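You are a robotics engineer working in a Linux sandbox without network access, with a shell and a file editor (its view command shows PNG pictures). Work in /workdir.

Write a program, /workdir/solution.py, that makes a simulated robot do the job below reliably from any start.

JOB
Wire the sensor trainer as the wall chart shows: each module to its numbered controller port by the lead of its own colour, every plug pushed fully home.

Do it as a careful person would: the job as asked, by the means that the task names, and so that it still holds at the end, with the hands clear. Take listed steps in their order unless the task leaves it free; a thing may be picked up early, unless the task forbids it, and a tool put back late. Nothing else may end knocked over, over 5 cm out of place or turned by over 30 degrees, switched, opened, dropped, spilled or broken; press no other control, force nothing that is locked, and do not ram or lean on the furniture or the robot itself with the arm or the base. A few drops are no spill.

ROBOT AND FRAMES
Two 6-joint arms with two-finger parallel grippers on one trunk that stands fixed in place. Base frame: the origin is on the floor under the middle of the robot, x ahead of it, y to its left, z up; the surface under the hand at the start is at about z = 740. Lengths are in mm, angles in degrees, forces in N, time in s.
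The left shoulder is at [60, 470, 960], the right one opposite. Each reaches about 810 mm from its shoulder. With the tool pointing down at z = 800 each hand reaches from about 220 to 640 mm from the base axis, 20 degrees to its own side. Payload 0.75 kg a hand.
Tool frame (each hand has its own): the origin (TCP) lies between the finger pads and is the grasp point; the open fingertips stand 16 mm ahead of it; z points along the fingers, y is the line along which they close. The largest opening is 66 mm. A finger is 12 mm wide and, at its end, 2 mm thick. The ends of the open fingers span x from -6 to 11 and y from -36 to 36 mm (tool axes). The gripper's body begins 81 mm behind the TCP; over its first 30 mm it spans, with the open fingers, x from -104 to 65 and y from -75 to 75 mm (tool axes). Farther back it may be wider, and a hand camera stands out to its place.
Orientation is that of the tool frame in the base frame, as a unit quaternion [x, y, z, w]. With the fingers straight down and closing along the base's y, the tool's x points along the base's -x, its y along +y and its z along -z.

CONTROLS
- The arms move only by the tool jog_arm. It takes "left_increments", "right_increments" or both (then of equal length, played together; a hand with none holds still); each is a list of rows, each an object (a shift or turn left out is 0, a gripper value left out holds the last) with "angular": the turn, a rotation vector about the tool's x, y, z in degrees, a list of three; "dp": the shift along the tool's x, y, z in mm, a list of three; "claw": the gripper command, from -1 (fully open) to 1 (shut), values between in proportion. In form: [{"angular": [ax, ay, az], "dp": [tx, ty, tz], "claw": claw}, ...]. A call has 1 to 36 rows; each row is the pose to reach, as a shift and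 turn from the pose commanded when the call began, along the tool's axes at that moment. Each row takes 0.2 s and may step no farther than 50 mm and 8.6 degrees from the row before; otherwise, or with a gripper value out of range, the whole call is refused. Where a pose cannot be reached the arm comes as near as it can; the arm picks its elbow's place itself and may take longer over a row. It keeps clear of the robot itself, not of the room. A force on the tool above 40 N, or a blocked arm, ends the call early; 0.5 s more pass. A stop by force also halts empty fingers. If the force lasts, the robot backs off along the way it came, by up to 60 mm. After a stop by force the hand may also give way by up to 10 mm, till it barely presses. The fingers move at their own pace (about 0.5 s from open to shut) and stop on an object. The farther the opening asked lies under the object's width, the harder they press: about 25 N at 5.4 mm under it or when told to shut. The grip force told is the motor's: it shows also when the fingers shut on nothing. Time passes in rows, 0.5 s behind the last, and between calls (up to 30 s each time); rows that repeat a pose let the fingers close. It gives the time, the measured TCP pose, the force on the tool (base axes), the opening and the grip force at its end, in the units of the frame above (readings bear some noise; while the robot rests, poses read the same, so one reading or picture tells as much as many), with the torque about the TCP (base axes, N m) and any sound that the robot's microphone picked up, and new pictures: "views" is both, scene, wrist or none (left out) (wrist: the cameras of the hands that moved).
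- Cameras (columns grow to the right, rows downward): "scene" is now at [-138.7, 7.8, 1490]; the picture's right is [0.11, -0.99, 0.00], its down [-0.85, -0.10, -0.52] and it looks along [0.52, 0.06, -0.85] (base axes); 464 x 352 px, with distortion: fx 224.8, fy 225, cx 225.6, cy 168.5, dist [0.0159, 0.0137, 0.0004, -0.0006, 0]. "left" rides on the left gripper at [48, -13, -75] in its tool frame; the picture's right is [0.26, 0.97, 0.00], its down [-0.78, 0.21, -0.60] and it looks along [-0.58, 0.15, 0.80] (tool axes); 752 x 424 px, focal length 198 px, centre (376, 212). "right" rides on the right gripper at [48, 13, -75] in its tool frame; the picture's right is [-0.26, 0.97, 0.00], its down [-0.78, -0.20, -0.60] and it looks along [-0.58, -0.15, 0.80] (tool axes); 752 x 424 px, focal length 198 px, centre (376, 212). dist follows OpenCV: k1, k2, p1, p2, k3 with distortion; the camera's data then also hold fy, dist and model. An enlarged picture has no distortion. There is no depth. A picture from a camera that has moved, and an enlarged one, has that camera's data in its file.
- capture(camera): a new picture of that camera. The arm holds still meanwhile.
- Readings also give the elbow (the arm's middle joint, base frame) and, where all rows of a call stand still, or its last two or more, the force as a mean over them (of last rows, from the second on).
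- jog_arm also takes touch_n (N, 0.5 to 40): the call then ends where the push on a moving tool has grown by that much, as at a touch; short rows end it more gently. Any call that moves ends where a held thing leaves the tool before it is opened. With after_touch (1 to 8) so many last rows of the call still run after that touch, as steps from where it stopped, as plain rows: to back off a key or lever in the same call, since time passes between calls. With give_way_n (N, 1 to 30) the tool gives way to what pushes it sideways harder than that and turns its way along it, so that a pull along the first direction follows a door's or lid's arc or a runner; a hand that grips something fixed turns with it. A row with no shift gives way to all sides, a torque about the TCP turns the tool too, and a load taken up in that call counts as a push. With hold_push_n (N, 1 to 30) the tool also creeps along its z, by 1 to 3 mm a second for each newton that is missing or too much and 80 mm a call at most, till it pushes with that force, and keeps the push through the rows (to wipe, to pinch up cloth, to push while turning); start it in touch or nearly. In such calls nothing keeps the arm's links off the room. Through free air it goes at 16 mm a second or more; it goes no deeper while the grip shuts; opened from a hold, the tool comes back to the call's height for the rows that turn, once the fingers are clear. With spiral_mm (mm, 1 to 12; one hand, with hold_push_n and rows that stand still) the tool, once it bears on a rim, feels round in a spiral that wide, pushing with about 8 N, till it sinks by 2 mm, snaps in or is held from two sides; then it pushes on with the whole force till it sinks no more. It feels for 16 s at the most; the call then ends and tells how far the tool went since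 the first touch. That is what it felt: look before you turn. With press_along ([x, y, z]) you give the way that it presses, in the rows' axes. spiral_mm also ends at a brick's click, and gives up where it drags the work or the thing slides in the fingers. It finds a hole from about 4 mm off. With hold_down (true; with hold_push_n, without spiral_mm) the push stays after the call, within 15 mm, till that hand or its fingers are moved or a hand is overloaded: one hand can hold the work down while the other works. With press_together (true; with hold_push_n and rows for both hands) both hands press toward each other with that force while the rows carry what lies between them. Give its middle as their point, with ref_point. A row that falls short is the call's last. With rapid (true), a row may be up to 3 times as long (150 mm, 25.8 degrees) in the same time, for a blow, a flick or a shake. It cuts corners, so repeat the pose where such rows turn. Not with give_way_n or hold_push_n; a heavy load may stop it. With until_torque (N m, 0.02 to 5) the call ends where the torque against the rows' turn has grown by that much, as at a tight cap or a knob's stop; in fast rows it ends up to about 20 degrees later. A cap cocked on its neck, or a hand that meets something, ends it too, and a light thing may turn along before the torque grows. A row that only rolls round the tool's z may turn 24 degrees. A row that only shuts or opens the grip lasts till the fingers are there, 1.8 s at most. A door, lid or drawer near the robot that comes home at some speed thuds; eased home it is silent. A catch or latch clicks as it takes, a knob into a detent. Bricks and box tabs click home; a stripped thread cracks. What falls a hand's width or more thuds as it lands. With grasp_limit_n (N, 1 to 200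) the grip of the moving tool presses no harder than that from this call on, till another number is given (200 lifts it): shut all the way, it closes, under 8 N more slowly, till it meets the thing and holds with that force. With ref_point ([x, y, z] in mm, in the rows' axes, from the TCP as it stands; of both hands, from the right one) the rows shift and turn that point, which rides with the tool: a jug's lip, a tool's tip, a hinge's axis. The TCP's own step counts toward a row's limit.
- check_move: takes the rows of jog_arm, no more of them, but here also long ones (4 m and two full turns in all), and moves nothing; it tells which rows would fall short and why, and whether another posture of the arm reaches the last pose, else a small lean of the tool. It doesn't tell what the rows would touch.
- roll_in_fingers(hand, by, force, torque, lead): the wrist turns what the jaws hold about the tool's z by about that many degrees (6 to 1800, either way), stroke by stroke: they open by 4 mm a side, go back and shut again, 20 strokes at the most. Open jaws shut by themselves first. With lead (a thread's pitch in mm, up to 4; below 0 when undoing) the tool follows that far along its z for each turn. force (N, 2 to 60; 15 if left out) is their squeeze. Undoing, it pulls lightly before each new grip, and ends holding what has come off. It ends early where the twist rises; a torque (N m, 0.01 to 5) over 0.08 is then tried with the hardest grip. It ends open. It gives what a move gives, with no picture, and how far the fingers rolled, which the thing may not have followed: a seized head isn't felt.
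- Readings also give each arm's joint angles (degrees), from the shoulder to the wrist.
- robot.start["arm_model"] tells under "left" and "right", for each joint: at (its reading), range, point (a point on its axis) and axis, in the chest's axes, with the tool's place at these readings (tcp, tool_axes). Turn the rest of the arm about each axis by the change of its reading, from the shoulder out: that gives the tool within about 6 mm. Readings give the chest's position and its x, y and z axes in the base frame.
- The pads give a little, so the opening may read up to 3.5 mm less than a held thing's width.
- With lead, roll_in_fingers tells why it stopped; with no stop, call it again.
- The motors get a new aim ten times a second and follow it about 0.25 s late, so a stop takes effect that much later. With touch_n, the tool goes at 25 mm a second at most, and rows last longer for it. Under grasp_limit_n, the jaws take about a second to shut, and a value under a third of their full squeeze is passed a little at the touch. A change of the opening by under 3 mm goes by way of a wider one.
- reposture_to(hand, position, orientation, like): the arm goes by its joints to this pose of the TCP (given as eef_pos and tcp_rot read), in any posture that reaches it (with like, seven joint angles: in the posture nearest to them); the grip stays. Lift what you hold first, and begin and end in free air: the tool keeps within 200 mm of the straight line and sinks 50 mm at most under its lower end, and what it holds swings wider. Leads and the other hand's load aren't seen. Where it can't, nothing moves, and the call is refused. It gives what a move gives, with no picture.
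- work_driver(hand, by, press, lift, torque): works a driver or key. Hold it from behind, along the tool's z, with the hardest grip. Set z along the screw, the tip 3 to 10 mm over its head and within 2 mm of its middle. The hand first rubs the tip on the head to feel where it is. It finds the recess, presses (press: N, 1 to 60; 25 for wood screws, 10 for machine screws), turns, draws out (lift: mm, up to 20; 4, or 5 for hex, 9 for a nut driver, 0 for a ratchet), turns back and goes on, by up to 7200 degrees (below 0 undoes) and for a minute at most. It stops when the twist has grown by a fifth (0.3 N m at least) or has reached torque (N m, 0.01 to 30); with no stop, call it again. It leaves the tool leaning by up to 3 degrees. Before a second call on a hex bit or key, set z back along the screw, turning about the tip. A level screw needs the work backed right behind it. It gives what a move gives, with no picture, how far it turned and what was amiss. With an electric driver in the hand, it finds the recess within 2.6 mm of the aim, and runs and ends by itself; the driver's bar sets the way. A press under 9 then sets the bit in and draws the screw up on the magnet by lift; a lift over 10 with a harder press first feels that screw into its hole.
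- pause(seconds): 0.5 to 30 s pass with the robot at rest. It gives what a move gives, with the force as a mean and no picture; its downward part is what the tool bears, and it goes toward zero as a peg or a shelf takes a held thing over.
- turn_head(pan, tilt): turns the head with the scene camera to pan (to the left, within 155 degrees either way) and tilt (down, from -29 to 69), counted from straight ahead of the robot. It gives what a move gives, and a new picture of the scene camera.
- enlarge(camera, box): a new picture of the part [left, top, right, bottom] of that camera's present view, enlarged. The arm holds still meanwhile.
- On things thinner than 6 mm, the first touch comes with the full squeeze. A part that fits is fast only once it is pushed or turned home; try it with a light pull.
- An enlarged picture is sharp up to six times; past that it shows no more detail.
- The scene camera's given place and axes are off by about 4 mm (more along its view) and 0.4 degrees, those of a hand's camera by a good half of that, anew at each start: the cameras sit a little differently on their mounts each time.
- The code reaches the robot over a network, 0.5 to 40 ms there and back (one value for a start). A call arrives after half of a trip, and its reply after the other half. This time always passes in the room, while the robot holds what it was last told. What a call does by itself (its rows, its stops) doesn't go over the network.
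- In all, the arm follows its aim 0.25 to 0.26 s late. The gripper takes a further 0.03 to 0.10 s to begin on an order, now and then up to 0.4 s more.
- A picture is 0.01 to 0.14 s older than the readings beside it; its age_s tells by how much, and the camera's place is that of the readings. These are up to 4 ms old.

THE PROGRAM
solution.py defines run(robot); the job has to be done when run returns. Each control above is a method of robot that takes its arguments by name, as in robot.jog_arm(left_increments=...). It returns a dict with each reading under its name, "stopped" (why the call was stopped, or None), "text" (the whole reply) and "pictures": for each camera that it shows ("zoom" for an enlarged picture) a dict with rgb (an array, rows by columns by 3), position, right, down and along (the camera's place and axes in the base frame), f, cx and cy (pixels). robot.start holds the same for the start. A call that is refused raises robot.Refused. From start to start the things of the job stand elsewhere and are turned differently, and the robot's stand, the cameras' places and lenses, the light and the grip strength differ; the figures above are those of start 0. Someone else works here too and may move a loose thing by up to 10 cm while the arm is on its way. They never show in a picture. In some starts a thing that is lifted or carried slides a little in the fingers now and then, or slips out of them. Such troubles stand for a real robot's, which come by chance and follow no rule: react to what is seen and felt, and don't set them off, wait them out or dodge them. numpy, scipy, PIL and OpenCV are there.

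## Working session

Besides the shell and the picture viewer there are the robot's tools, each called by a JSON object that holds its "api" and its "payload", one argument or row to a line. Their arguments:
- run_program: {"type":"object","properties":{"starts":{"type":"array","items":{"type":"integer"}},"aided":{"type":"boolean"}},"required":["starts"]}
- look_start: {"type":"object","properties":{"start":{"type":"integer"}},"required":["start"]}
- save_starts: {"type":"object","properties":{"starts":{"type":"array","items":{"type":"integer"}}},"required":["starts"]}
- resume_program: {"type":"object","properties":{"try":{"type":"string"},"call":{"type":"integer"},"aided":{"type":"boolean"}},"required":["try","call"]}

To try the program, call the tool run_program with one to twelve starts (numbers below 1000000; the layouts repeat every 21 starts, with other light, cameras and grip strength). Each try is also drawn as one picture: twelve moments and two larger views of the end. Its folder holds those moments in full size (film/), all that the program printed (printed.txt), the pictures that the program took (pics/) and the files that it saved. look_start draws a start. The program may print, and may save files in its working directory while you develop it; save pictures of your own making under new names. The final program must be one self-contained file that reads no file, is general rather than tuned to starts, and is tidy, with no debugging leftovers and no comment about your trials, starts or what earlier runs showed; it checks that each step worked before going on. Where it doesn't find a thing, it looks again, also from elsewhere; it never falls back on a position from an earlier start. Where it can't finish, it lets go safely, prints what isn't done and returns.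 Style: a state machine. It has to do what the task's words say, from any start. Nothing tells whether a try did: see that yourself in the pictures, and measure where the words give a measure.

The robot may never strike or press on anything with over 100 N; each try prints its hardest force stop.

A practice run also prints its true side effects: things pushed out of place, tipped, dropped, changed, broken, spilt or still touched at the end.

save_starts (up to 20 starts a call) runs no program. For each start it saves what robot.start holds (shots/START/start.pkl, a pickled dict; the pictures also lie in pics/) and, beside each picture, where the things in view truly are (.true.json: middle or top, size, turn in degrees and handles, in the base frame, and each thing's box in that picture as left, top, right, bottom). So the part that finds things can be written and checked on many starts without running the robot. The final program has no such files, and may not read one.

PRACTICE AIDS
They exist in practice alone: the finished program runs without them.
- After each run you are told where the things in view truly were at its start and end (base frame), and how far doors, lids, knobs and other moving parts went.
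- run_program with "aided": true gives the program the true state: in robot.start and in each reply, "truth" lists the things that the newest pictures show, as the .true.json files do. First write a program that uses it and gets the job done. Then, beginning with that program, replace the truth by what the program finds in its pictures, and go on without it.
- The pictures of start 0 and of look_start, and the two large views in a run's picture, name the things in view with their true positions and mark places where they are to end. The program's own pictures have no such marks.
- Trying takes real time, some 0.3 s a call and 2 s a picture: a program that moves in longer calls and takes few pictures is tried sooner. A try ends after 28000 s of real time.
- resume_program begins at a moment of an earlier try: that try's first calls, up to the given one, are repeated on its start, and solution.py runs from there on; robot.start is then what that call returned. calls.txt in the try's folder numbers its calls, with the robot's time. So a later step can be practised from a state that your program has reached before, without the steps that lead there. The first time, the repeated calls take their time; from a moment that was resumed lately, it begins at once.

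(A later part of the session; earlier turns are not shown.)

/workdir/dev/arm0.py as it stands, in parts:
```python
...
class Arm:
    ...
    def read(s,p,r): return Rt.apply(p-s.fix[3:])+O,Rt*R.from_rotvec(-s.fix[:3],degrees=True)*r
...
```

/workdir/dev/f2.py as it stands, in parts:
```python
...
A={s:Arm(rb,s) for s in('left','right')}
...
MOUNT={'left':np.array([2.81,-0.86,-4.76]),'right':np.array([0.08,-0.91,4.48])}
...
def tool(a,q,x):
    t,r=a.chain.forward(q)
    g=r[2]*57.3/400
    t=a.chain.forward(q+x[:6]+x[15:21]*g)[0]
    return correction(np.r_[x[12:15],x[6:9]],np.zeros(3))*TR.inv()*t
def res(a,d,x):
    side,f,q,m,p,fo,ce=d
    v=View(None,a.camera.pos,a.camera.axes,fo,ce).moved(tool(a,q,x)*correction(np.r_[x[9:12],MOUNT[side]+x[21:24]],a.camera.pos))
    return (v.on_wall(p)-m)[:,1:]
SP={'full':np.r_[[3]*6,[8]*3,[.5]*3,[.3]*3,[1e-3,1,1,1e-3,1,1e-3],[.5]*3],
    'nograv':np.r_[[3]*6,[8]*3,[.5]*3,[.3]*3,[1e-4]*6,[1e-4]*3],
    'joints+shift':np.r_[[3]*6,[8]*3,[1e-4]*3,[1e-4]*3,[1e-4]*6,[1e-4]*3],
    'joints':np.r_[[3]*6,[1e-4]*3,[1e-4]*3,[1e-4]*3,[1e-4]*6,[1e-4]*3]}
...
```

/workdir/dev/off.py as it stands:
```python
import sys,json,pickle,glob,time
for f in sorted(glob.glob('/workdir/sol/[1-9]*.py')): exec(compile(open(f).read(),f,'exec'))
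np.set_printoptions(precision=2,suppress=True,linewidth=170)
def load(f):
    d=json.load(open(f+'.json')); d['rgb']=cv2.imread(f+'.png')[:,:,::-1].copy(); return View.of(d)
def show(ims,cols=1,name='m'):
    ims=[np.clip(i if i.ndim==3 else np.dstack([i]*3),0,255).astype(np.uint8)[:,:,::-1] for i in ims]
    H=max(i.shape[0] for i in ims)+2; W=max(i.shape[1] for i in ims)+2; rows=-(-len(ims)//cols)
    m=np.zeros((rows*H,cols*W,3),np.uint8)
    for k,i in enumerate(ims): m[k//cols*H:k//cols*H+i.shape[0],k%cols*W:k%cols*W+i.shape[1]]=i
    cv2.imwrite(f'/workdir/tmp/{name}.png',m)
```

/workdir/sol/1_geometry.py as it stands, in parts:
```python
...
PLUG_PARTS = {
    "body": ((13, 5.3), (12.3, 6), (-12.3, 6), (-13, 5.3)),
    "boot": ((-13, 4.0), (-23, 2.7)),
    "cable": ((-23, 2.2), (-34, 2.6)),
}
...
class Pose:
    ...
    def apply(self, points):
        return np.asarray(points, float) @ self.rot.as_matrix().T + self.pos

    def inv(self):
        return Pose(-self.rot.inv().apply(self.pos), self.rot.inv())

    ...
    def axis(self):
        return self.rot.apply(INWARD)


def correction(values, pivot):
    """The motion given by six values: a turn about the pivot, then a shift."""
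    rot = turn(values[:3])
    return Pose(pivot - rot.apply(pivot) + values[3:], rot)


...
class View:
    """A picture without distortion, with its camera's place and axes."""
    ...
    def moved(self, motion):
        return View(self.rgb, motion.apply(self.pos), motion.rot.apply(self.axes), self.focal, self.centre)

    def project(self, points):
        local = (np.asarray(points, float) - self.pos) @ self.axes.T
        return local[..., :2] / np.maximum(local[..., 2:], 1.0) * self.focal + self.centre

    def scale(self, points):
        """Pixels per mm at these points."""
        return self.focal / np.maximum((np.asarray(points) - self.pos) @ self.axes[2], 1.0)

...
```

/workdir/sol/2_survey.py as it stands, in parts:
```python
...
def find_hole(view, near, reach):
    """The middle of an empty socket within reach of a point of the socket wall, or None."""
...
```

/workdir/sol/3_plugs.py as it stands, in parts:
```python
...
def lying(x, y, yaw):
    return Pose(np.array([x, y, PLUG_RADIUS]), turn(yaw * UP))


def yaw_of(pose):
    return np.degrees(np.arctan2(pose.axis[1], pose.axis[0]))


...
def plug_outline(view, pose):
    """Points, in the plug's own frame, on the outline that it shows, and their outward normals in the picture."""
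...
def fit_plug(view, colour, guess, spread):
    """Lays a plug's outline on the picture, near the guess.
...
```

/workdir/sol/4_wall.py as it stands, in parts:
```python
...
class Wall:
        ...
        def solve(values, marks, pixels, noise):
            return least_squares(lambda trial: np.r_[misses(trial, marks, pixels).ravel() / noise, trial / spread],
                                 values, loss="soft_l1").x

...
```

```bash
cd /workdir && cat > dev/f3.py <<'EOF'
exec(open('/workdir/dev/f2.py').read().split("for side in A:")[0])
import re,io,contextlib
X={}
sp=SP['full']
for side in A:
    a=A[side]; a.chain.limits=np.array([[-999,999]]*6); ds=[d for d in D if d[0]==side]
    X[side]=least_squares(lambda x:np.r_[np.concatenate([res(a,d,x*sp).ravel() for d in ds])/.3,x],np.zeros(24),loss='soft_l1').x*sp
# map call numbers to zoom files
calls=[l.split() for l in open('runs/013_start0/calls.txt')]
files=sorted(glob.glob('runs/013_start0/pics/*.png'))[3:]
pc=[int(c[0]) for c in calls if c[3] in('enlarge','capture','turn_head')]
print(len(files),len(pc))
F=dict(zip(pc,files))
log=open('runs/013_start0/printed.txt').read().split('\n')
ev=[]; state=None; vs=iter(sorted(glob.glob('runs/013_start0/v*.pkl')))
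for l in log:
    m=re.match(r'(\d+) ([A-Z_]+) ',l)
    if m: state=m.group(2)
    m=re.match(r"  task Socket\(colour='(\w+)'.*y=(-?\d+).*\] (left|right)",l)
    if m: col,y,side=m.group(1),int(m.group(2)),m.group(3); ev.append(dict(col=col,y=y,side=side,pics=[]))
    if l.startswith('   plug ') or l.startswith('   held '):
        f=next(vs); n=int(f[-7:-4]); rgb,pos,axes,fo,ce,pp,pq=pickle.load(open(f,'rb'))
        v=load(F[n][:-4]); a=A[side]; rot=Rotation.from_matrix(v.axes.T@a.camera.axes); rd=Pose(v.pos-rot.apply(a.camera.pos),rot)
        x=X[side]; t=tool(a,a.chain.solve(rd,a.chain.rest),x)*correction(np.r_[x[9:12],MOUNT[side]+x[21:24]],a.camera.pos)*Pose(-MOUNT[side],Rotation.identity())
        local=v.moved(Pose(MOUNT[side],Rotation.identity())*rd.inv())
        old=Pose(pos,Rotation.from_matrix(axes.T)); new=Pose(local.pos,Rotation.from_matrix(local.axes.T))
        held=new*old.inv()*Pose(pp,Rotation.from_quat(pq))
        ev[-1]['pics'].append((n,state,l.split()[0],(local.rgb.astype(np.uint8),local.pos,local.axes,local.focal,local.centre),(t.pos,t.rot.as_quat()),(held.pos,held.rot.as_quat())))
pickle.dump(ev,open('tmp/ev.pkl','wb'))
EOF
time python3 dev/f3.py
cat > dev/f4.py <<'EOF'
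exec(open('/workdir/dev/off.py').read())
ev=pickle.load(open('tmp/ev.pkl','rb'))
P=lambda t:Pose(t[0],Rotation.from_quat(t[1]))
def V(v): return View(v[0].astype(np.float32),*v[1:])
if __name__=='__main__':
  for e in ev:
    print(e['col'],e['y'],e['side'])
    for n,state,kind,v,t,h in e['pics']:
        w=P(t)*P(h); v=V(v)
        if kind=='plug': print('  ',n,state,'plug',w.pos,'pitch %.1f'%np.degrees(w.axis[2]),'local',h[0])
        elif state=='PUSH': 
            hole=find_hole(v.moved(P(t)),np.array([0,e['y'],28.]),3)
            print('  ',n,state,'seat',w.pos-(-13,e['y'],28),'pitch %.1f yaw %.1f'%(np.degrees(w.axis[2]),np.degrees(w.axis[1])),'local',h[0])
        elif state=='AIM':
            hole=find_hole(v.moved(P(t)),np.array([0,e['y'],28.]),3)
            print('  ',n,state,'hole',None if hole is None else hole-(0,e['y'],28),'tip',w.apply((27,0,0))-(0,e['y'],28))
EOF
python3 dev/f4.py | head -190
```

```text
379 379
blue -18 right
   17 APPROACH plug [-70.46  33.41   5.45] pitch 2.3 local [ 2.13  0.46 57.37]
   19 GRASP plug [-71.17  33.31   5.94] pitch 1.5 local [ 9.45 -4.44 21.4 ]
white -90 right
   26 APPROACH plug [ -71.74 -268.63    7.  ] pitch 0.6 local [11.97  3.14 60.49]
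   28 GRASP plug [ -71.33 -268.42    6.68] pitch 0.6 local [ 4.28 -0.84 13.48]
red 54 left
   37 APPROACH plug [-70.72 151.24   5.71] pitch 1.8 local [ 5.71 -0.77 60.51]
   39 GRASP plug [-71.32 150.86   6.1 ] pitch 0.6 local [ 0.81  0.51 14.04]
   46 AIM hole [ 0.   -0.28  0.41] tip [-13.82  -0.2    0.24]
   49 AIM hole [ 0.   -0.4   1.25] tip [-3.89 -0.5   1.33]
   55 AIM hole [ 0.   -0.22  0.57] tip [-15.51  -0.71   0.89]
   60 AIM hole [ 0.   -0.6   0.69] tip [-1.45  0.61  0.17]
   66 PUSH seat [ 24.48  40.82 106.14] pitch -8.0 yaw 2.8 local [ 1.93  0.27 12.32]
   70 AIM hole [ 0.   -0.21  0.39] tip [-13.36   1.05  -0.97]
   72 AIM hole [ 0.   -0.95  0.9 ] tip [-3.88 -0.05  1.61]
   76 PUSH seat [-1.63 -0.62  1.22] pitch 0.6 yaw -0.2 local [ 1.74  0.43 12.81]
blue 170 left
   84 APPROACH plug [-70.75  85.16   5.73] pitch 1.6 local [ 5.12 -1.42 59.82]
   86 GRASP plug [-70.79  84.81   5.66] pitch 1.6 local [ 0.74 -0.1  14.61]
   92 AIM hole [ 0.   -0.05 -0.02] tip [-13.18   1.08   0.37]
   96 AIM hole [ 0.   -0.27  0.55] tip [-4.24 -0.06  1.41]
   100 PUSH seat [ 0.06 -0.13  0.73] pitch 0.0 yaw 0.0 local [ 0.62  0.68 13.83]
green 90 right
   108 APPROACH plug [-70.95 -32.94   5.83] pitch 1.5 local [ 5.35 -1.63 59.65]
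   110 GRASP plug [-71.75 -32.63   6.2 ] pitch 0.4 local [ 2.62 -0.32 14.12]
orange -54 right
   123 APPROACH plug [ -70.99 -150.77    6.06] pitch 1.5 local [ 5.17  4.29 60.01]
   125 GRASP plug [ -71.28 -150.69    6.1 ] pitch 1.0 local [ 3.17 -1.9  14.14]
   131 AIM hole [0.   0.13 0.09] tip [-13.58   2.86   2.47]
   136 AIM hole [ 0.  -0.   0.2] tip [-3.8   1.47 -0.22]
   142 AIM hole [0.   0.09 0.13] tip [-13.24  -0.21  -0.55]
   145 AIM hole [0.   0.23 0.34] tip [-3.2  -0.26  0.37]
   149 PUSH seat [-0.83  0.28  1.18] pitch -0.2 yaw 0.6 local [ 3.47 -0.58 12.5 ]
green -170 right
   157 APPROACH plug [-70.45 -84.87   5.35] pitch 2.3 local [ 2.44  2.73 57.95]
   159 GRASP plug [-71.01 -84.74   5.89] pitch 1.5 local [ 3.82 -0.4  13.22]
   165 AIM hole [0.   0.2  0.41] tip [-12.54   0.41   3.31]
   170 AIM hole [ 0.   -0.09  0.45] tip [-2.42 -0.61 -0.  ]
   174 PUSH seat [-0.2   0.6   0.37] pitch 1.7 yaw -0.6 local [ 4.33 -0.66 12.85]
white -90 right
   182 APPROACH plug [ -71.76 -268.64    7.26] pitch 0.4 local [ 8.67  3.77 58.78]
   184 GRASP plug [ -71.76 -268.53    6.56] pitch 0.6 local [ 3.27  1.5  13.53]
   190 AIM hole [0.   0.41 0.3 ] tip [-13.44   2.37  -0.05]
   192 AIM hole [0.   0.49 1.04] tip [-2.57  0.49  1.11]
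   196 PUSH seat [-0.47  0.26  1.18] pitch 0.1 yaw -0.1 local [ 2.96 -0.65 12.43]
white -245 right
   208 APPROACH plug [ -70.39 -320.72    6.9 ] pitch 0.9 local [ 6.75  2.97 56.07]
   210 GRASP plug [ -70.28 -320.72    6.7 ] pitch 0.3 local [ 2.58 -0.41 13.07]
   216 AIM hole [ 0.   -0.57  0.58] tip [-12.76  -3.73   2.68]
   218 AIM hole [0.   0.28 0.76] tip [-1.29 -1.08 -0.7 ]
   224 AIM hole [ 0.   -0.01  0.69] tip [-7.08  3.56  0.61]
orange -320 right
   234 APPROACH plug [ -64.92 -203.52    6.01] pitch 1.7 local [ 6.8   2.04 58.46]
   236 GRASP plug [ -65.15 -203.55    6.26] pitch 1.2 local [ 2.36 -0.95 13.74]
   242 AIM hole [0.   0.1  0.51] tip [-11.03  -2.72   3.95]
   243 AIM hole [0.   0.08 0.51] tip [-10.72  -2.77   3.8 ]
   244 AIM hole [0.   0.07 0.51] tip [-10.57  -2.71   3.76]
   246 AIM hole None tip [-0.45 -3.75  3.76]
   252 AIM hole [ 0.   -0.23  0.66] tip [-8.82 -1.05  3.8 ]
white -245 right
   262 APPROACH plug [ -83.35 -259.33    7.31] pitch -0.3 local [ 7.8   0.43 55.86]
   264 GRASP plug [ -83.22 -259.59    5.99] pitch 0.8 local [ 0.81 -0.37 14.05]
   270 AIM hole [0.   0.28 0.23] tip [-12.43  -1.26   3.02]
   274 AIM hole [0.   0.13 1.37] tip [-0.28  0.48 -0.44]
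   280 AIM hole [0.   0.03 0.91] tip [-5.63  3.77  0.39]
orange -320 right
   290 APPROACH plug [ -83.68 -316.73    7.47] pitch -1.1 local [ 7.62  0.62 54.28]
   292 GRASP plug [ -83.06 -317.63    6.17] pitch 0.4 local [ 0.08 -1.01 14.55]
   298 AIM hole [ 0.   -0.09  0.48] tip [-10.47  -3.26   3.27]
   299 AIM hole None tip [-10.74  -3.37   3.39]
   300 AIM hole None tip [-9.59 -3.42  3.21]
   302 AIM hole None tip [-0.22 -3.97  2.96]
   308 AIM hole [ 0.   -0.1   0.89] tip [-6.89  0.43  3.41]
green 90 right
   318 APPROACH plug [-83.8   -9.18   5.48] pitch 1.6 local [ 7.11  2.73 59.5 ]
   320 GRASP plug [-83.65  -9.24   5.51] pitch 2.1 local [ 2.44 -0.05 14.23]
yellow 245 left
   333 APPROACH plug [-70.27 321.06   4.99] pitch 2.4 local [ 7.35  0.12 60.77]
   335 GRASP plug [-71.53 320.61   6.24] pitch 0.4 local [ 2.1  -0.55 13.38]
   342 AIM hole [ 0.   -0.09  0.33] tip [-13.37  -0.29  -0.3 ]
   344 AIM hole [0.   0.02 0.53] tip [-3.9  -0.89  0.08]
   348 PUSH seat [-0.76 -0.3   0.24] pitch 1.6 yaw -0.2 local [ 2.18  0.57 12.08]
red 320 left
   356 APPROACH plug [-69.87 202.94   5.27] pitch 1.5 local [ 1.1  -0.55 59.37]
   358 GRASP plug [-69.76 202.57   5.49] pitch 2.0 local [ 1.82  0.22 14.3 ]
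   365 AIM hole [ 0.   -0.27  0.2 ] tip [-13.61  -0.19   0.24]
   368 AIM hole [ 0.   -0.26  0.35] tip [-2.7   0.16 -0.32]
   372 PUSH seat [-0.58 -0.37  0.58] pitch 1.1 yaw -0.3 local [ 2.37  0.46 12.98]
yellow 18 left
   380 APPROACH plug [-68.47 264.21   7.32] pitch -0.9 local [ 1.47 -1.3  56.33]
   382 GRASP plug [-65.9  263.49   7.68] pitch 15.2 local [ 0.29  1.46 16.41]
orange -320 right
   393 APPROACH plug [ -92.85 -294.36    5.91] pitch 1.2 local [ 7.9   0.06 58.36]
   395 GRASP plug [ -92.69 -294.39    5.56] pitch 1.4 local [ 0.65  0.94 14.7 ]
   401 AIM hole None tip [-11.55  -4.57   5.22]
   402 AIM hole None tip [-11.45  -4.55   5.23]
   403 AIM hole None tip [-12.08  -4.36   5.07]
   408 AIM hole None tip [-0.62 -8.39  5.75]
   414 AIM hole [0.   0.49 1.19] tip [-2.29 -1.44  9.37]
white -245 right
   424 APPROACH plug [ -71.27 -250.6     7.24] pitch 0.1 local [11.13  1.7  56.78]
   426 GRASP plug [ -71.11 -250.81    6.62] pitch 0.5 local [ 3.42 -2.71 14.28]
   432 AIM hole [0.   0.01 0.77] tip [-8.53 -1.74  3.91]
   436 AIM hole [0.   0.24 0.71] tip [ 0.24  0.01 -1.14]
   442 AIM hole [ 0.   -0.02  0.84] tip [-7.23  2.1  -1.91]
green 90 right
   452 APPROACH plug [-83.82 -11.57   5.36] pitch 1.4 local [ 7.63  2.53 58.99]
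   454 GRASP plug [-83.78 -11.49   5.28] pitch 2.1 local [ 2.22  0.09 14.27]
yellow 18 left
   467 APPROACH plug [-65.69 266.96   5.66] pitch 1.0 local [ 2.68 -0.72 59.82]
   469 GRASP plug [-65.39 266.47   6.1 ] pitch 5.1 local [ 2.19 -0.85 13.78]
   476 AIM hole [0.   0.17 0.33] tip [-13.37   2.22   2.1 ]
   481 AIM hole [0.   0.24 0.84] tip [-3.63  1.21  0.27]
   486 PUSH seat [-0.59 -0.4   0.03] pitch 2.5 yaw -0.3 local [ 3.27  0.5  12.5 ]
white -245 right
   494 APPROACH plug [ -72.55 -249.32    7.48] pitch -0.5 local [ 8.75  1.33 56.49]
   496 GRASP plug [ -72.4  -249.4     6.46] pitch 0.8 local [ 1.74 -0.9  13.65]
   502 AIM hole [0.   0.21 0.63] tip [-10.55  -1.25   2.71]
   505 AIM hole [0.   0.4  1.07] tip [-0.25  0.23 -0.68]
   511 AIM hole [ 0.   -0.07  1.29] tip [-7.12  4.49  0.1 ]
orange -320 right
   525 APPROACH plug [ -78.84 -321.07    5.53] pitch 2.2 local [ 7.16  1.07 59.16]
   527 GRASP plug [ -79.53 -320.16    6.34] pitch 0.2 local [ 2.39 -0.08 13.32]
   533 AIM hole [0.   0.07 0.67] tip [-10.51  -3.14   3.77]
   535 AIM hole [0.   0.57 0.71] tip [ 0.47 -0.28 -2.79]
   541 AIM hole [ 0.   -0.04  1.14] tip [-6.    2.49 -1.3 ]
blue -18 right
   551 APPROACH plug [-71.5   31.46   7.34] pitch -0.4 local [ 9.28  1.41 55.44]
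   553 GRASP plug [-70.31  31.6    5.99] pitch 1.8 local [ 0.63  1.04 15.95]
   560 AIM hole [0.   0.14 0.73] tip [-14.68   3.97  -4.7 ]
   565 AIM hole [ 0.    0.34 -1.57] tip [-5.18  1.12  3.22]
   571 AIM hole [0.   0.34 1.07] tip [-11.64  -0.99   0.33]
   573 AIM hole None tip [-4.35  0.66  0.18]
   578 AIM hole [0.   0.25 0.23] tip [-10.7    1.59  -3.24]
   582 AIM hole None tip [-3.08 -0.39  0.1 ]
   588 AIM hole None tip [-11.08  -2.78   0.01]
   589 AIM hole None tip [-11.62  -2.71   0.19]
   590 AIM hole None tip [-11.71  -2.72   0.26]
   593 AIM hole None tip [-2.74  0.12 -0.18]
green 90 right
   608 APPROACH plug [-83.13 -10.17   5.55] pitch 1.3 local [11.92  5.59 59.36]
   610 GRASP plug [-82.83  -9.9    5.61] pitch 1.6 local [ 3.59  1.58 13.98]
blue -18 right
   623 APPROACH plug [-90.01 -49.56  10.84] pitch -0.1 local [ 0.01 -2.67 49.6 ]
   625 GRASP plug [-90.14 -49.9    9.98] pitch 0.8 local [ 0.28 -0.74 13.06]
   632 AIM hole [ 0.   -0.3   0.71] tip [-12.32   0.41   1.46]
   636 AIM hole [ 0.   -0.25  0.63] tip [-2.67  0.39  0.4 ]
   642 AIM hole [ 0.   -0.36  0.41] tip [-12.51  -1.32   1.4 ]
blue -18 right
   654 APPROACH plug [-84.29 -23.82   6.49] pitch -0.5 local [ 6.79  0.09 58.82]
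   656 GRASP plug [-84.09 -23.54   6.38] pitch -0.8 local [ 1.23 -1.   14.53]
   663 AIM hole [ 0.   -0.08  0.35] tip [-13.1    0.6    2.05]
   666 AIM hole [ 0.   -0.01  0.51] tip [-3.34 -0.    0.37]
   672 AIM hole [ 0.   -0.26  0.52] tip [-10.73  -0.91  -0.4 ]
   674 AIM hole [ 0.   -0.18  0.71] tip [-3.06  0.56  0.66]
   680 AIM hole [ 0.   -0.29  0.59] tip [-10.71   0.57   1.27]
green 90 left
   690 APPROACH plug [-82.13  32.17   4.63] pitch 2.7 local [ 0.47  0.23 60.08]
   692 GRASP plug [-82.59  31.89   5.4 ] pitch 2.3 local [ 0.05  0.57 15.11]
   698 AIM hole [ 0.   -0.22  0.55] tip [-14.18  -2.39   0.76]
   700 AIM hole [ 0.   -0.25  0.64] tip [-5.44 -0.11  0.33]
   704 PUSH seat [-0.33 -0.28  0.88] pitch 0.9 yaw -0.2 local [ 1.13  0.56 13.53]
blue -18 left
   712 APPROACH plug [-76.16 -21.52   8.28] pitch -7.6 local [ 5.25 -3.33 60.89]
   714 GRASP plug [-75.7  -22.43   7.25] pitch -6.7 local [-0.61  0.07 14.89]
   721 AIM hole [0.   0.23 0.18] tip [-13.84   0.54   1.43]
   726 AIM hole None tip [-3.85  2.02 -0.15]
   730 PUSH seat [ 0.1  -0.04  0.33] pitch 1.4 yaw 0.4 local [-0.2   0.67 15.05]
orange -320 right
   742 APPROACH plug [ -91.38 -308.93    6.12] pitch 1.4 local [ 6.05  1.41 57.43]
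   744 GRASP plug [ -91.23 -309.36    5.38] pitch 1.3 local [ 0.58 -1.66 14.81]
   750 AIM hole None tip [-9.88 -4.16  4.08]
   751 AIM hole None tip [-9.62 -4.06  3.96]
   752 AIM hole None tip [-9.58 -4.23  3.9 ]
   757 AIM hole None tip [ 0.47 -5.87  3.47]
   763 AIM hole [ 0.   -0.03  1.14] tip [-6.6  -3.19  5.17]
white -245 right
   773 APPROACH plug [ -77.1  -249.75    7.1 ] pitch 0.3 local [ 9.67  1.58 56.91]
   775 GRASP plug [ -77.23 -249.79    6.42] pitch 0.6 local [ 1.63 -2.07 14.  ]
   781 AIM hole [0.   0.17 0.79] tip [-9.38 -2.07  3.18]
   783 AIM hole [0.   0.37 1.54] tip [ 0.64  0.17 -0.37]
   789 AIM hole [0.   0.27 1.53] tip [-6.43  5.29 -0.56]
white -245 right
   799 APPROACH plug [ -76.23 -248.73    6.87] pitch 0.6 local [ 9.51  1.25 56.52]
   801 GRASP plug [ -76.66 -248.58    6.46] pitch 0.5 local [ 2.92 -0.93 13.88]
   807 AIM hole [0.   0.21 0.96] tip [-8.85 -2.36  1.53]
   812 AIM hole [0.   0.66 1.1 ] tip [ 0.33 -1.11 -0.64]
   818 AIM hole [0.   0.04 1.64] tip [-5.08  3.7   0.03]
orange -320 right
real	0m13.773s
user	0m14.516s
sys	0m0.823s
```

```bash
cd /workdir && cat > dev/f5.py <<'EOF'
exec(open('/workdir/dev/f4.py').read().split("if __name__")[0])
want=[int(a) for a in sys.argv[1:]]
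ims=[]
for n0 in want:
  for e in ev:
    for n,state,kind,v,t,h in e['pics']:
        if n==n0:
            v=V(v); u=v.project(P(h).apply((22,0,0)))
            k=7; M=np.array([[k,0,200-k*u[0]],[0,k,180-k*u[1]]])
            im=cv2.warpAffine(v.rgb,M,(400,400),flags=cv2.INTER_CUBIC)
            im=np.ascontiguousarray(np.clip(255*(im.clip(0,255)/np.percentile(im,99))**.8,0,255).astype(np.uint8))
            c=v.project(P(h).apply((25.2,0,0)))*k+M[:,2]
            cv2.circle(im,(int(c[0]),int(c[1])),int(1.8*k*v.scale(P(h).apply((25,0,0)))),(255,0,255),1,cv2.LINE_AA)
            for q in v.project(P(h).apply(plug_outline(v,P(h))[0]))*k+M[:,2]: cv2.circle(im,(int(q[0]),int(q[1])),1,(255,0,255),-1)
            cv2.putText(im,f'{n} {state}',(3,15),0,.5,(255,255,0))
            ims.append(im)
show(ims,4)
EOF
python3 dev/f5.py 632 636 638 642 663 666 668 672 674 676 46 49 51 131 136 138
```

```text
(no output)
```

View /workdir/tmp/m.png

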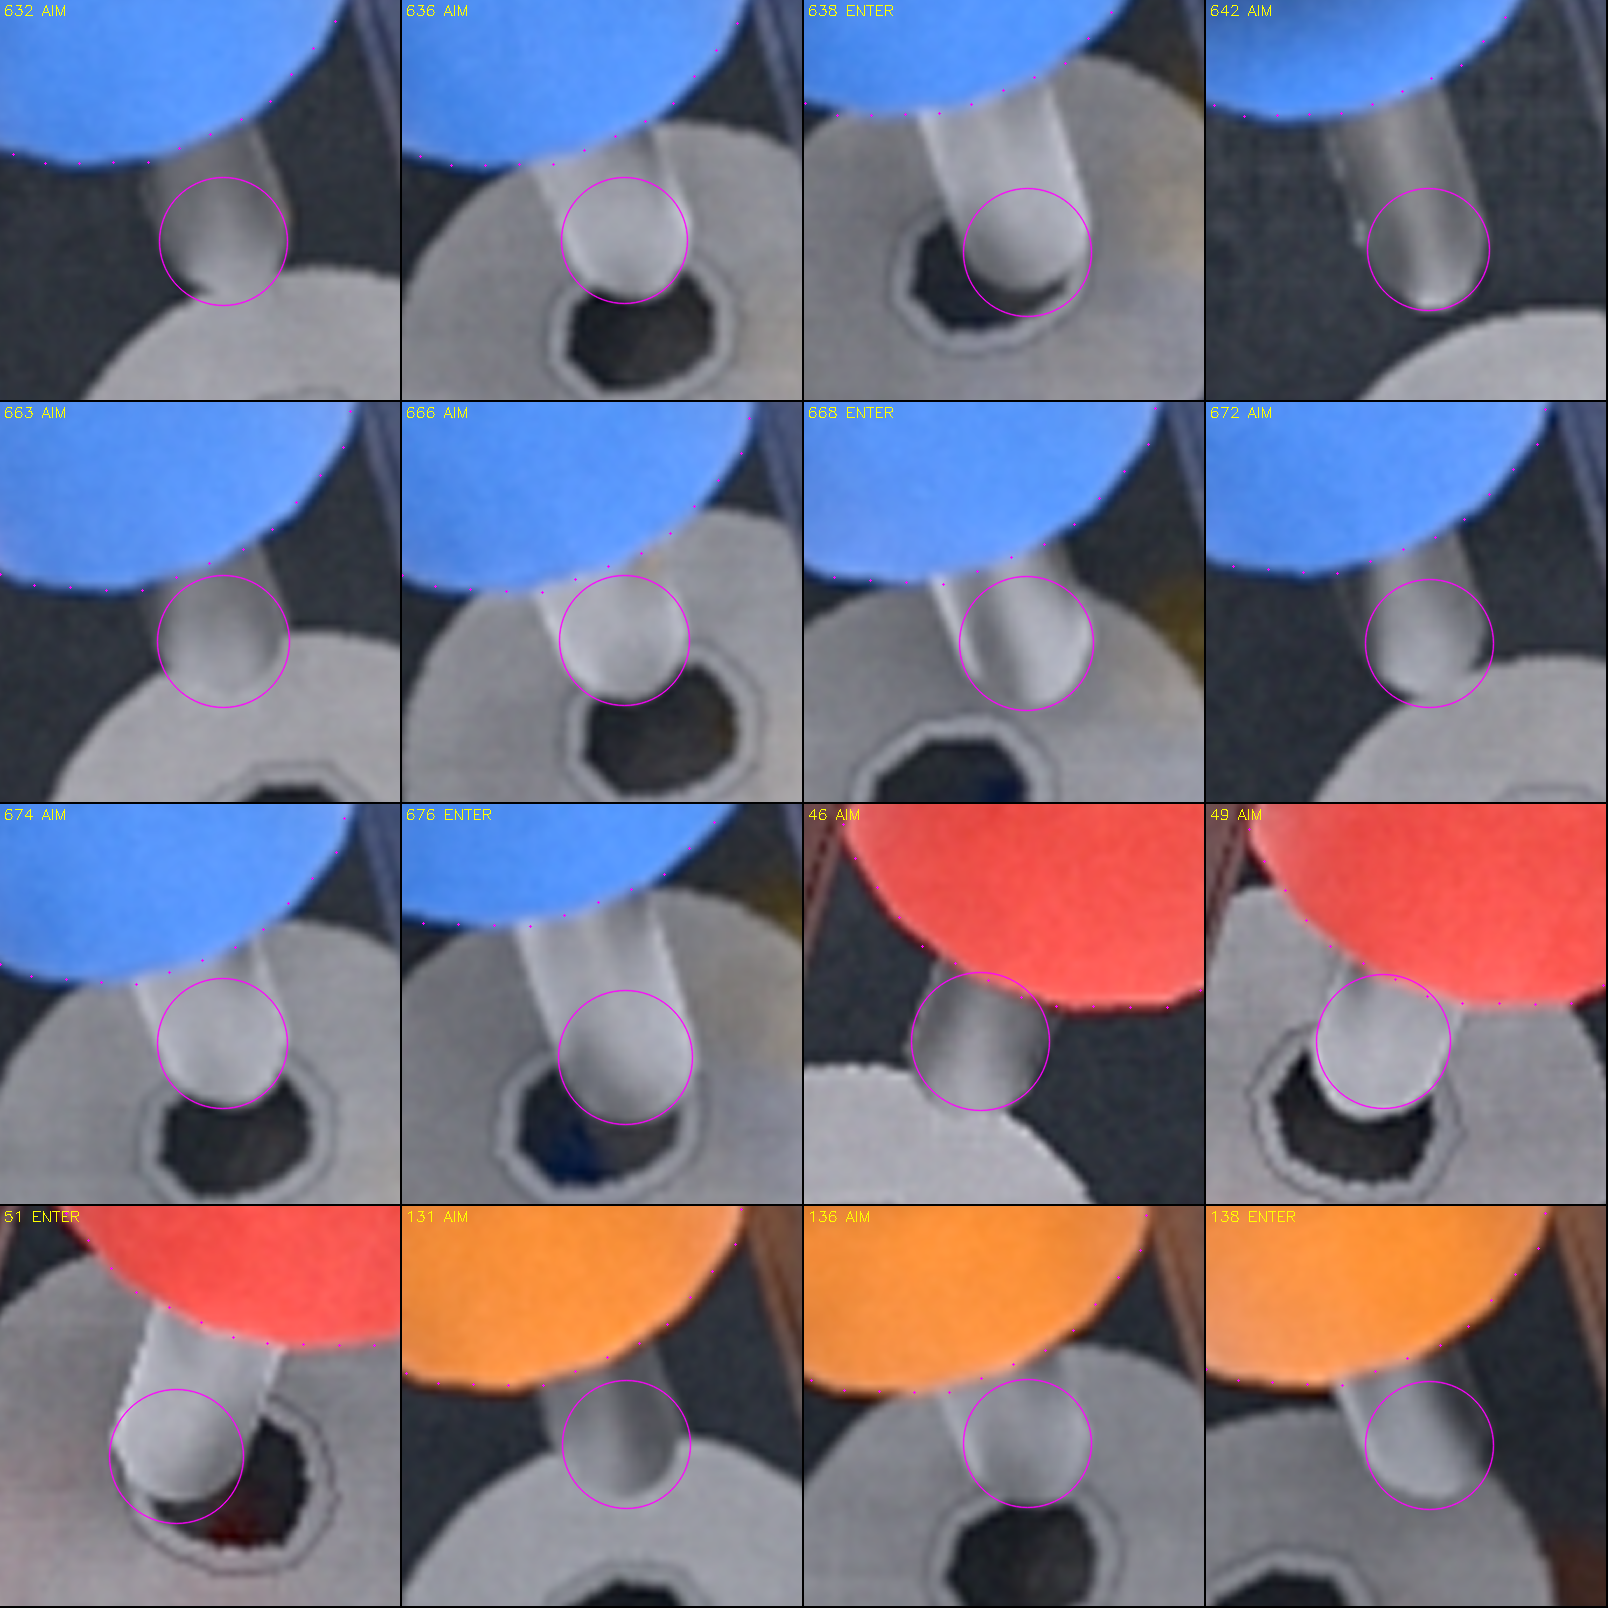

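```bash
cd /workdir && cat > dev/f6.py <<'EOF'
exec(open('/workdir/dev/f4.py').read().split("if __name__")[0])
S=[(e['col'],n,V(v).moved(P(t)),P(t)*P(h)) for e in ev for n,state,kind,v,t,h in e['pics'] if state=='GRASP' and n<370 and n>20]
def test(name,parts,spread=(0.1,5,3,3,3,3)):
    PLUG_PARTS.update(parts); R=[]
    for col,n,v,w in S:
        p,sh=fit_plug(v,col,lying(*w.pos[:2],yaw_of(w)),np.array(spread))
        R.append([p.pos[2],np.degrees(p.axis[2]),sh,col=='white'])
    R=np.array(R); c=R[:,3]==0
    print(name,'Z',R[c,0].mean().round(2),R[c,0].std().round(2),'pitch',R[c,1].mean().round(2),R[c,1].std().round(2),'share',R[c,2].mean().round(3),'white',R[~c].mean(0))
for ch in (.7,1.0,1.3):
    for r in (6,5.9):
        test(f'{ch} {r}',{'body':((13,r-ch),(13-ch,r),(ch-13,r),(-13,r-ch))})
EOF
time python3 dev/f6.py
```

```text
0.7 6 Z 8.67 4.14 pitch 10.87 15.67 share 0.509 white [ 9.14 11.24  0.61  1.  ]
0.7 5.9 Z 11.14 5.76 pitch 13.51 17.54 share 0.515 white [11.09  8.75  0.62  1.  ]
1.0 6 Z 10.07 4.98 pitch 14.85 15.25 share 0.526 white [10.31  7.1   0.63  1.  ]
1.0 5.9 Z 10.44 5.91 pitch 4.24 8.58 share 0.514 white [9.37 6.99 0.6  1.  ]
1.3 6 Z 10.45 5.71 pitch 7.97 10.82 share 0.501 white [8.95 9.89 0.61 1.  ]
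1.3 5.9 Z 10.65 5.18 pitch 12.51 14.59 share 0.497 white [8.72 8.41 0.6  1.  ]
real	0m10.077s
user	0m10.008s
sys	0m0.260s
```

```bash
cd /workdir && cat > dev/f7.py <<'EOF'
exec(open('/workdir/dev/f6.py').read().split("def test")[0])
for col,n,v,w in S[:8]:
    for spread in ((0.1,1,3,3,3,2),(0.1,5,3,3,3,3)):
        p,sh=fit_plug(v,col,lying(*w.pos[:2],yaw_of(w)),np.array(spread))
        print(col,n,w.pos,p.pos,np.degrees(p.axis),sh)
EOF
python3 dev/f7.py
```

```text
white 28 [ -71.33 -268.42    6.68] [ -71.94 -268.24    7.19] [57.29 -0.08 -0.55] 0.8890851004566591
white 28 [ -71.33 -268.42    6.68] [ -71.31 -268.43    6.65] [57.29 -0.11  0.57] 0.9247054408303228
red 39 [-71.32 150.86   6.1 ] [-70.62 151.05   5.54] [57.27 -0.1   1.65] 0.8967970156554916
red 39 [-71.32 150.86   6.1 ] [-70.63 151.04   5.53] [57.27 -0.1   1.76] 0.8552815783450467
red 42 [-72.59 149.73  37.11] [-78.02 152.23   6.46] [57.26  2.03  0.18] 0.2329537200863084
red 42 [-72.59 149.73  37.11] [-76.08 152.48   5.28] [57.25  1.82  1.3 ] 0.17629597697984092
blue 86 [-70.79  84.81   5.66] [-70.8   84.81   5.67] [57.27 -0.1   1.65] 0.8633811659460744
blue 86 [-70.79  84.81   5.66] [-71.63  84.61   6.36] [57.29 -0.09  0.38] 0.8502616639537919
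blue 89 [-72.14  84.47  35.75] [-83.64  85.2   18.54] [57.01  5.7   0.35] 0.15856122161916125
blue 89 [-72.14  84.47  35.75] [-74.58  87.58   9.03] [48.73 -0.01 30.14] 0.15684091537506997
green 110 [-71.75 -32.63   6.2 ] [-71.77 -32.63   6.2 ] [57.29  0.18  0.67] 0.8578695488150025
green 110 [-71.75 -32.63   6.2 ] [-71.08 -32.82   5.62] [57.27  0.21  1.69] 0.8923475491816344
green 113 [-70.62 -30.14  35.85] [-82.72 -29.86  23.03] [56.78 -7.53  1.58] 0.16042400348692085
green 113 [-70.62 -30.14  35.85] [-76.96 -31.45  16.47] [56.83 -7.28  0.71] 0.15129403567289612
orange 125 [ -71.28 -150.69    6.1 ] [ -71.29 -150.69    6.11] [57.29  0.14  0.97] 0.8577500380573354
orange 125 [ -71.28 -150.69    6.1 ] [ -71.35 -150.68    6.11] [57.28  0.07  1.16] 0.8666488831871366
```

```bash
cd /workdir && sed -i "s/if state=='GRASP' and n<370/if state=='GRASP' and kind=='plug' and n<370/" dev/f6.py && python3 dev/f6.py && cat > dev/f8.py <<'EOF'
exec(open('/workdir/dev/f6.py').read().split("def test")[0])
ims=[]
for col,n,v,w in S[1:7]:
    p,sh=fit_plug(v,col,lying(*w.pos[:2],yaw_of(w)),np.array((0.1,.01,3,3,3,.3)))
    u=v.project(p.apply((0,0,0))); k=3.5; M=np.array([[k,0,290-k*u[0]],[0,k,360-k*u[1]]])
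    im=cv2.warpAffine(v.rgb,M,(580,660),flags=cv2.INTER_CUBIC)
    im=np.ascontiguousarray(np.clip(255*(im.clip(0,255)/np.percentile(im,99))**.8,0,255).astype(np.uint8))
    for q in v.project(p.apply(plug_outline(v,p)[0]))*k+M[:,2]: cv2.circle(im,(int(q[0]+.5),int(q[1]+.5)),1,(255,255,255),-1)
    ims.append(im); print(col,p.pos,sh)
show(ims,3)
EOF
python3 dev/f8.py
```

```text
0.7 6 Z 5.89 0.36 pitch 1.32 0.64 share 0.846 white [6.63 0.22 0.91 1.  ]
0.7 5.9 Z 6.77 0.34 pitch 0.31 0.51 share 0.853 white [ 7.38 -0.51  0.91  1.  ]
1.0 6 Z 6.1 0.45 pitch 2.4 0.86 share 0.871 white [6.73 1.3  0.92 1.  ]
1.0 5.9 Z 7.04 0.42 pitch 1.14 0.71 share 0.848 white [ 7.76 -0.07  0.88  1.  ]
1.3 6 Z 6.1 0.41 pitch 4.01 0.7 share 0.837 white [6.7  2.57 0.9  1.  ]
1.3 5.9 Z 7.14 0.35 pitch 2.45 0.69 share 0.819 white [8.06 0.85 0.88 1.  ]
red [-71.38 150.9    6.18] 0.7949233893077576
blue [-71.77  84.59   6.46] 0.8540363649767155
green [-71.71 -32.62   6.25] 0.8319468598089507
orange [ -71.83 -150.5     6.58] 0.8625382771403259
green [-71.33 -84.66   6.27] 0.8061345838547296
white [ -71.85 -268.51    6.67] 0.8689135010859329
```

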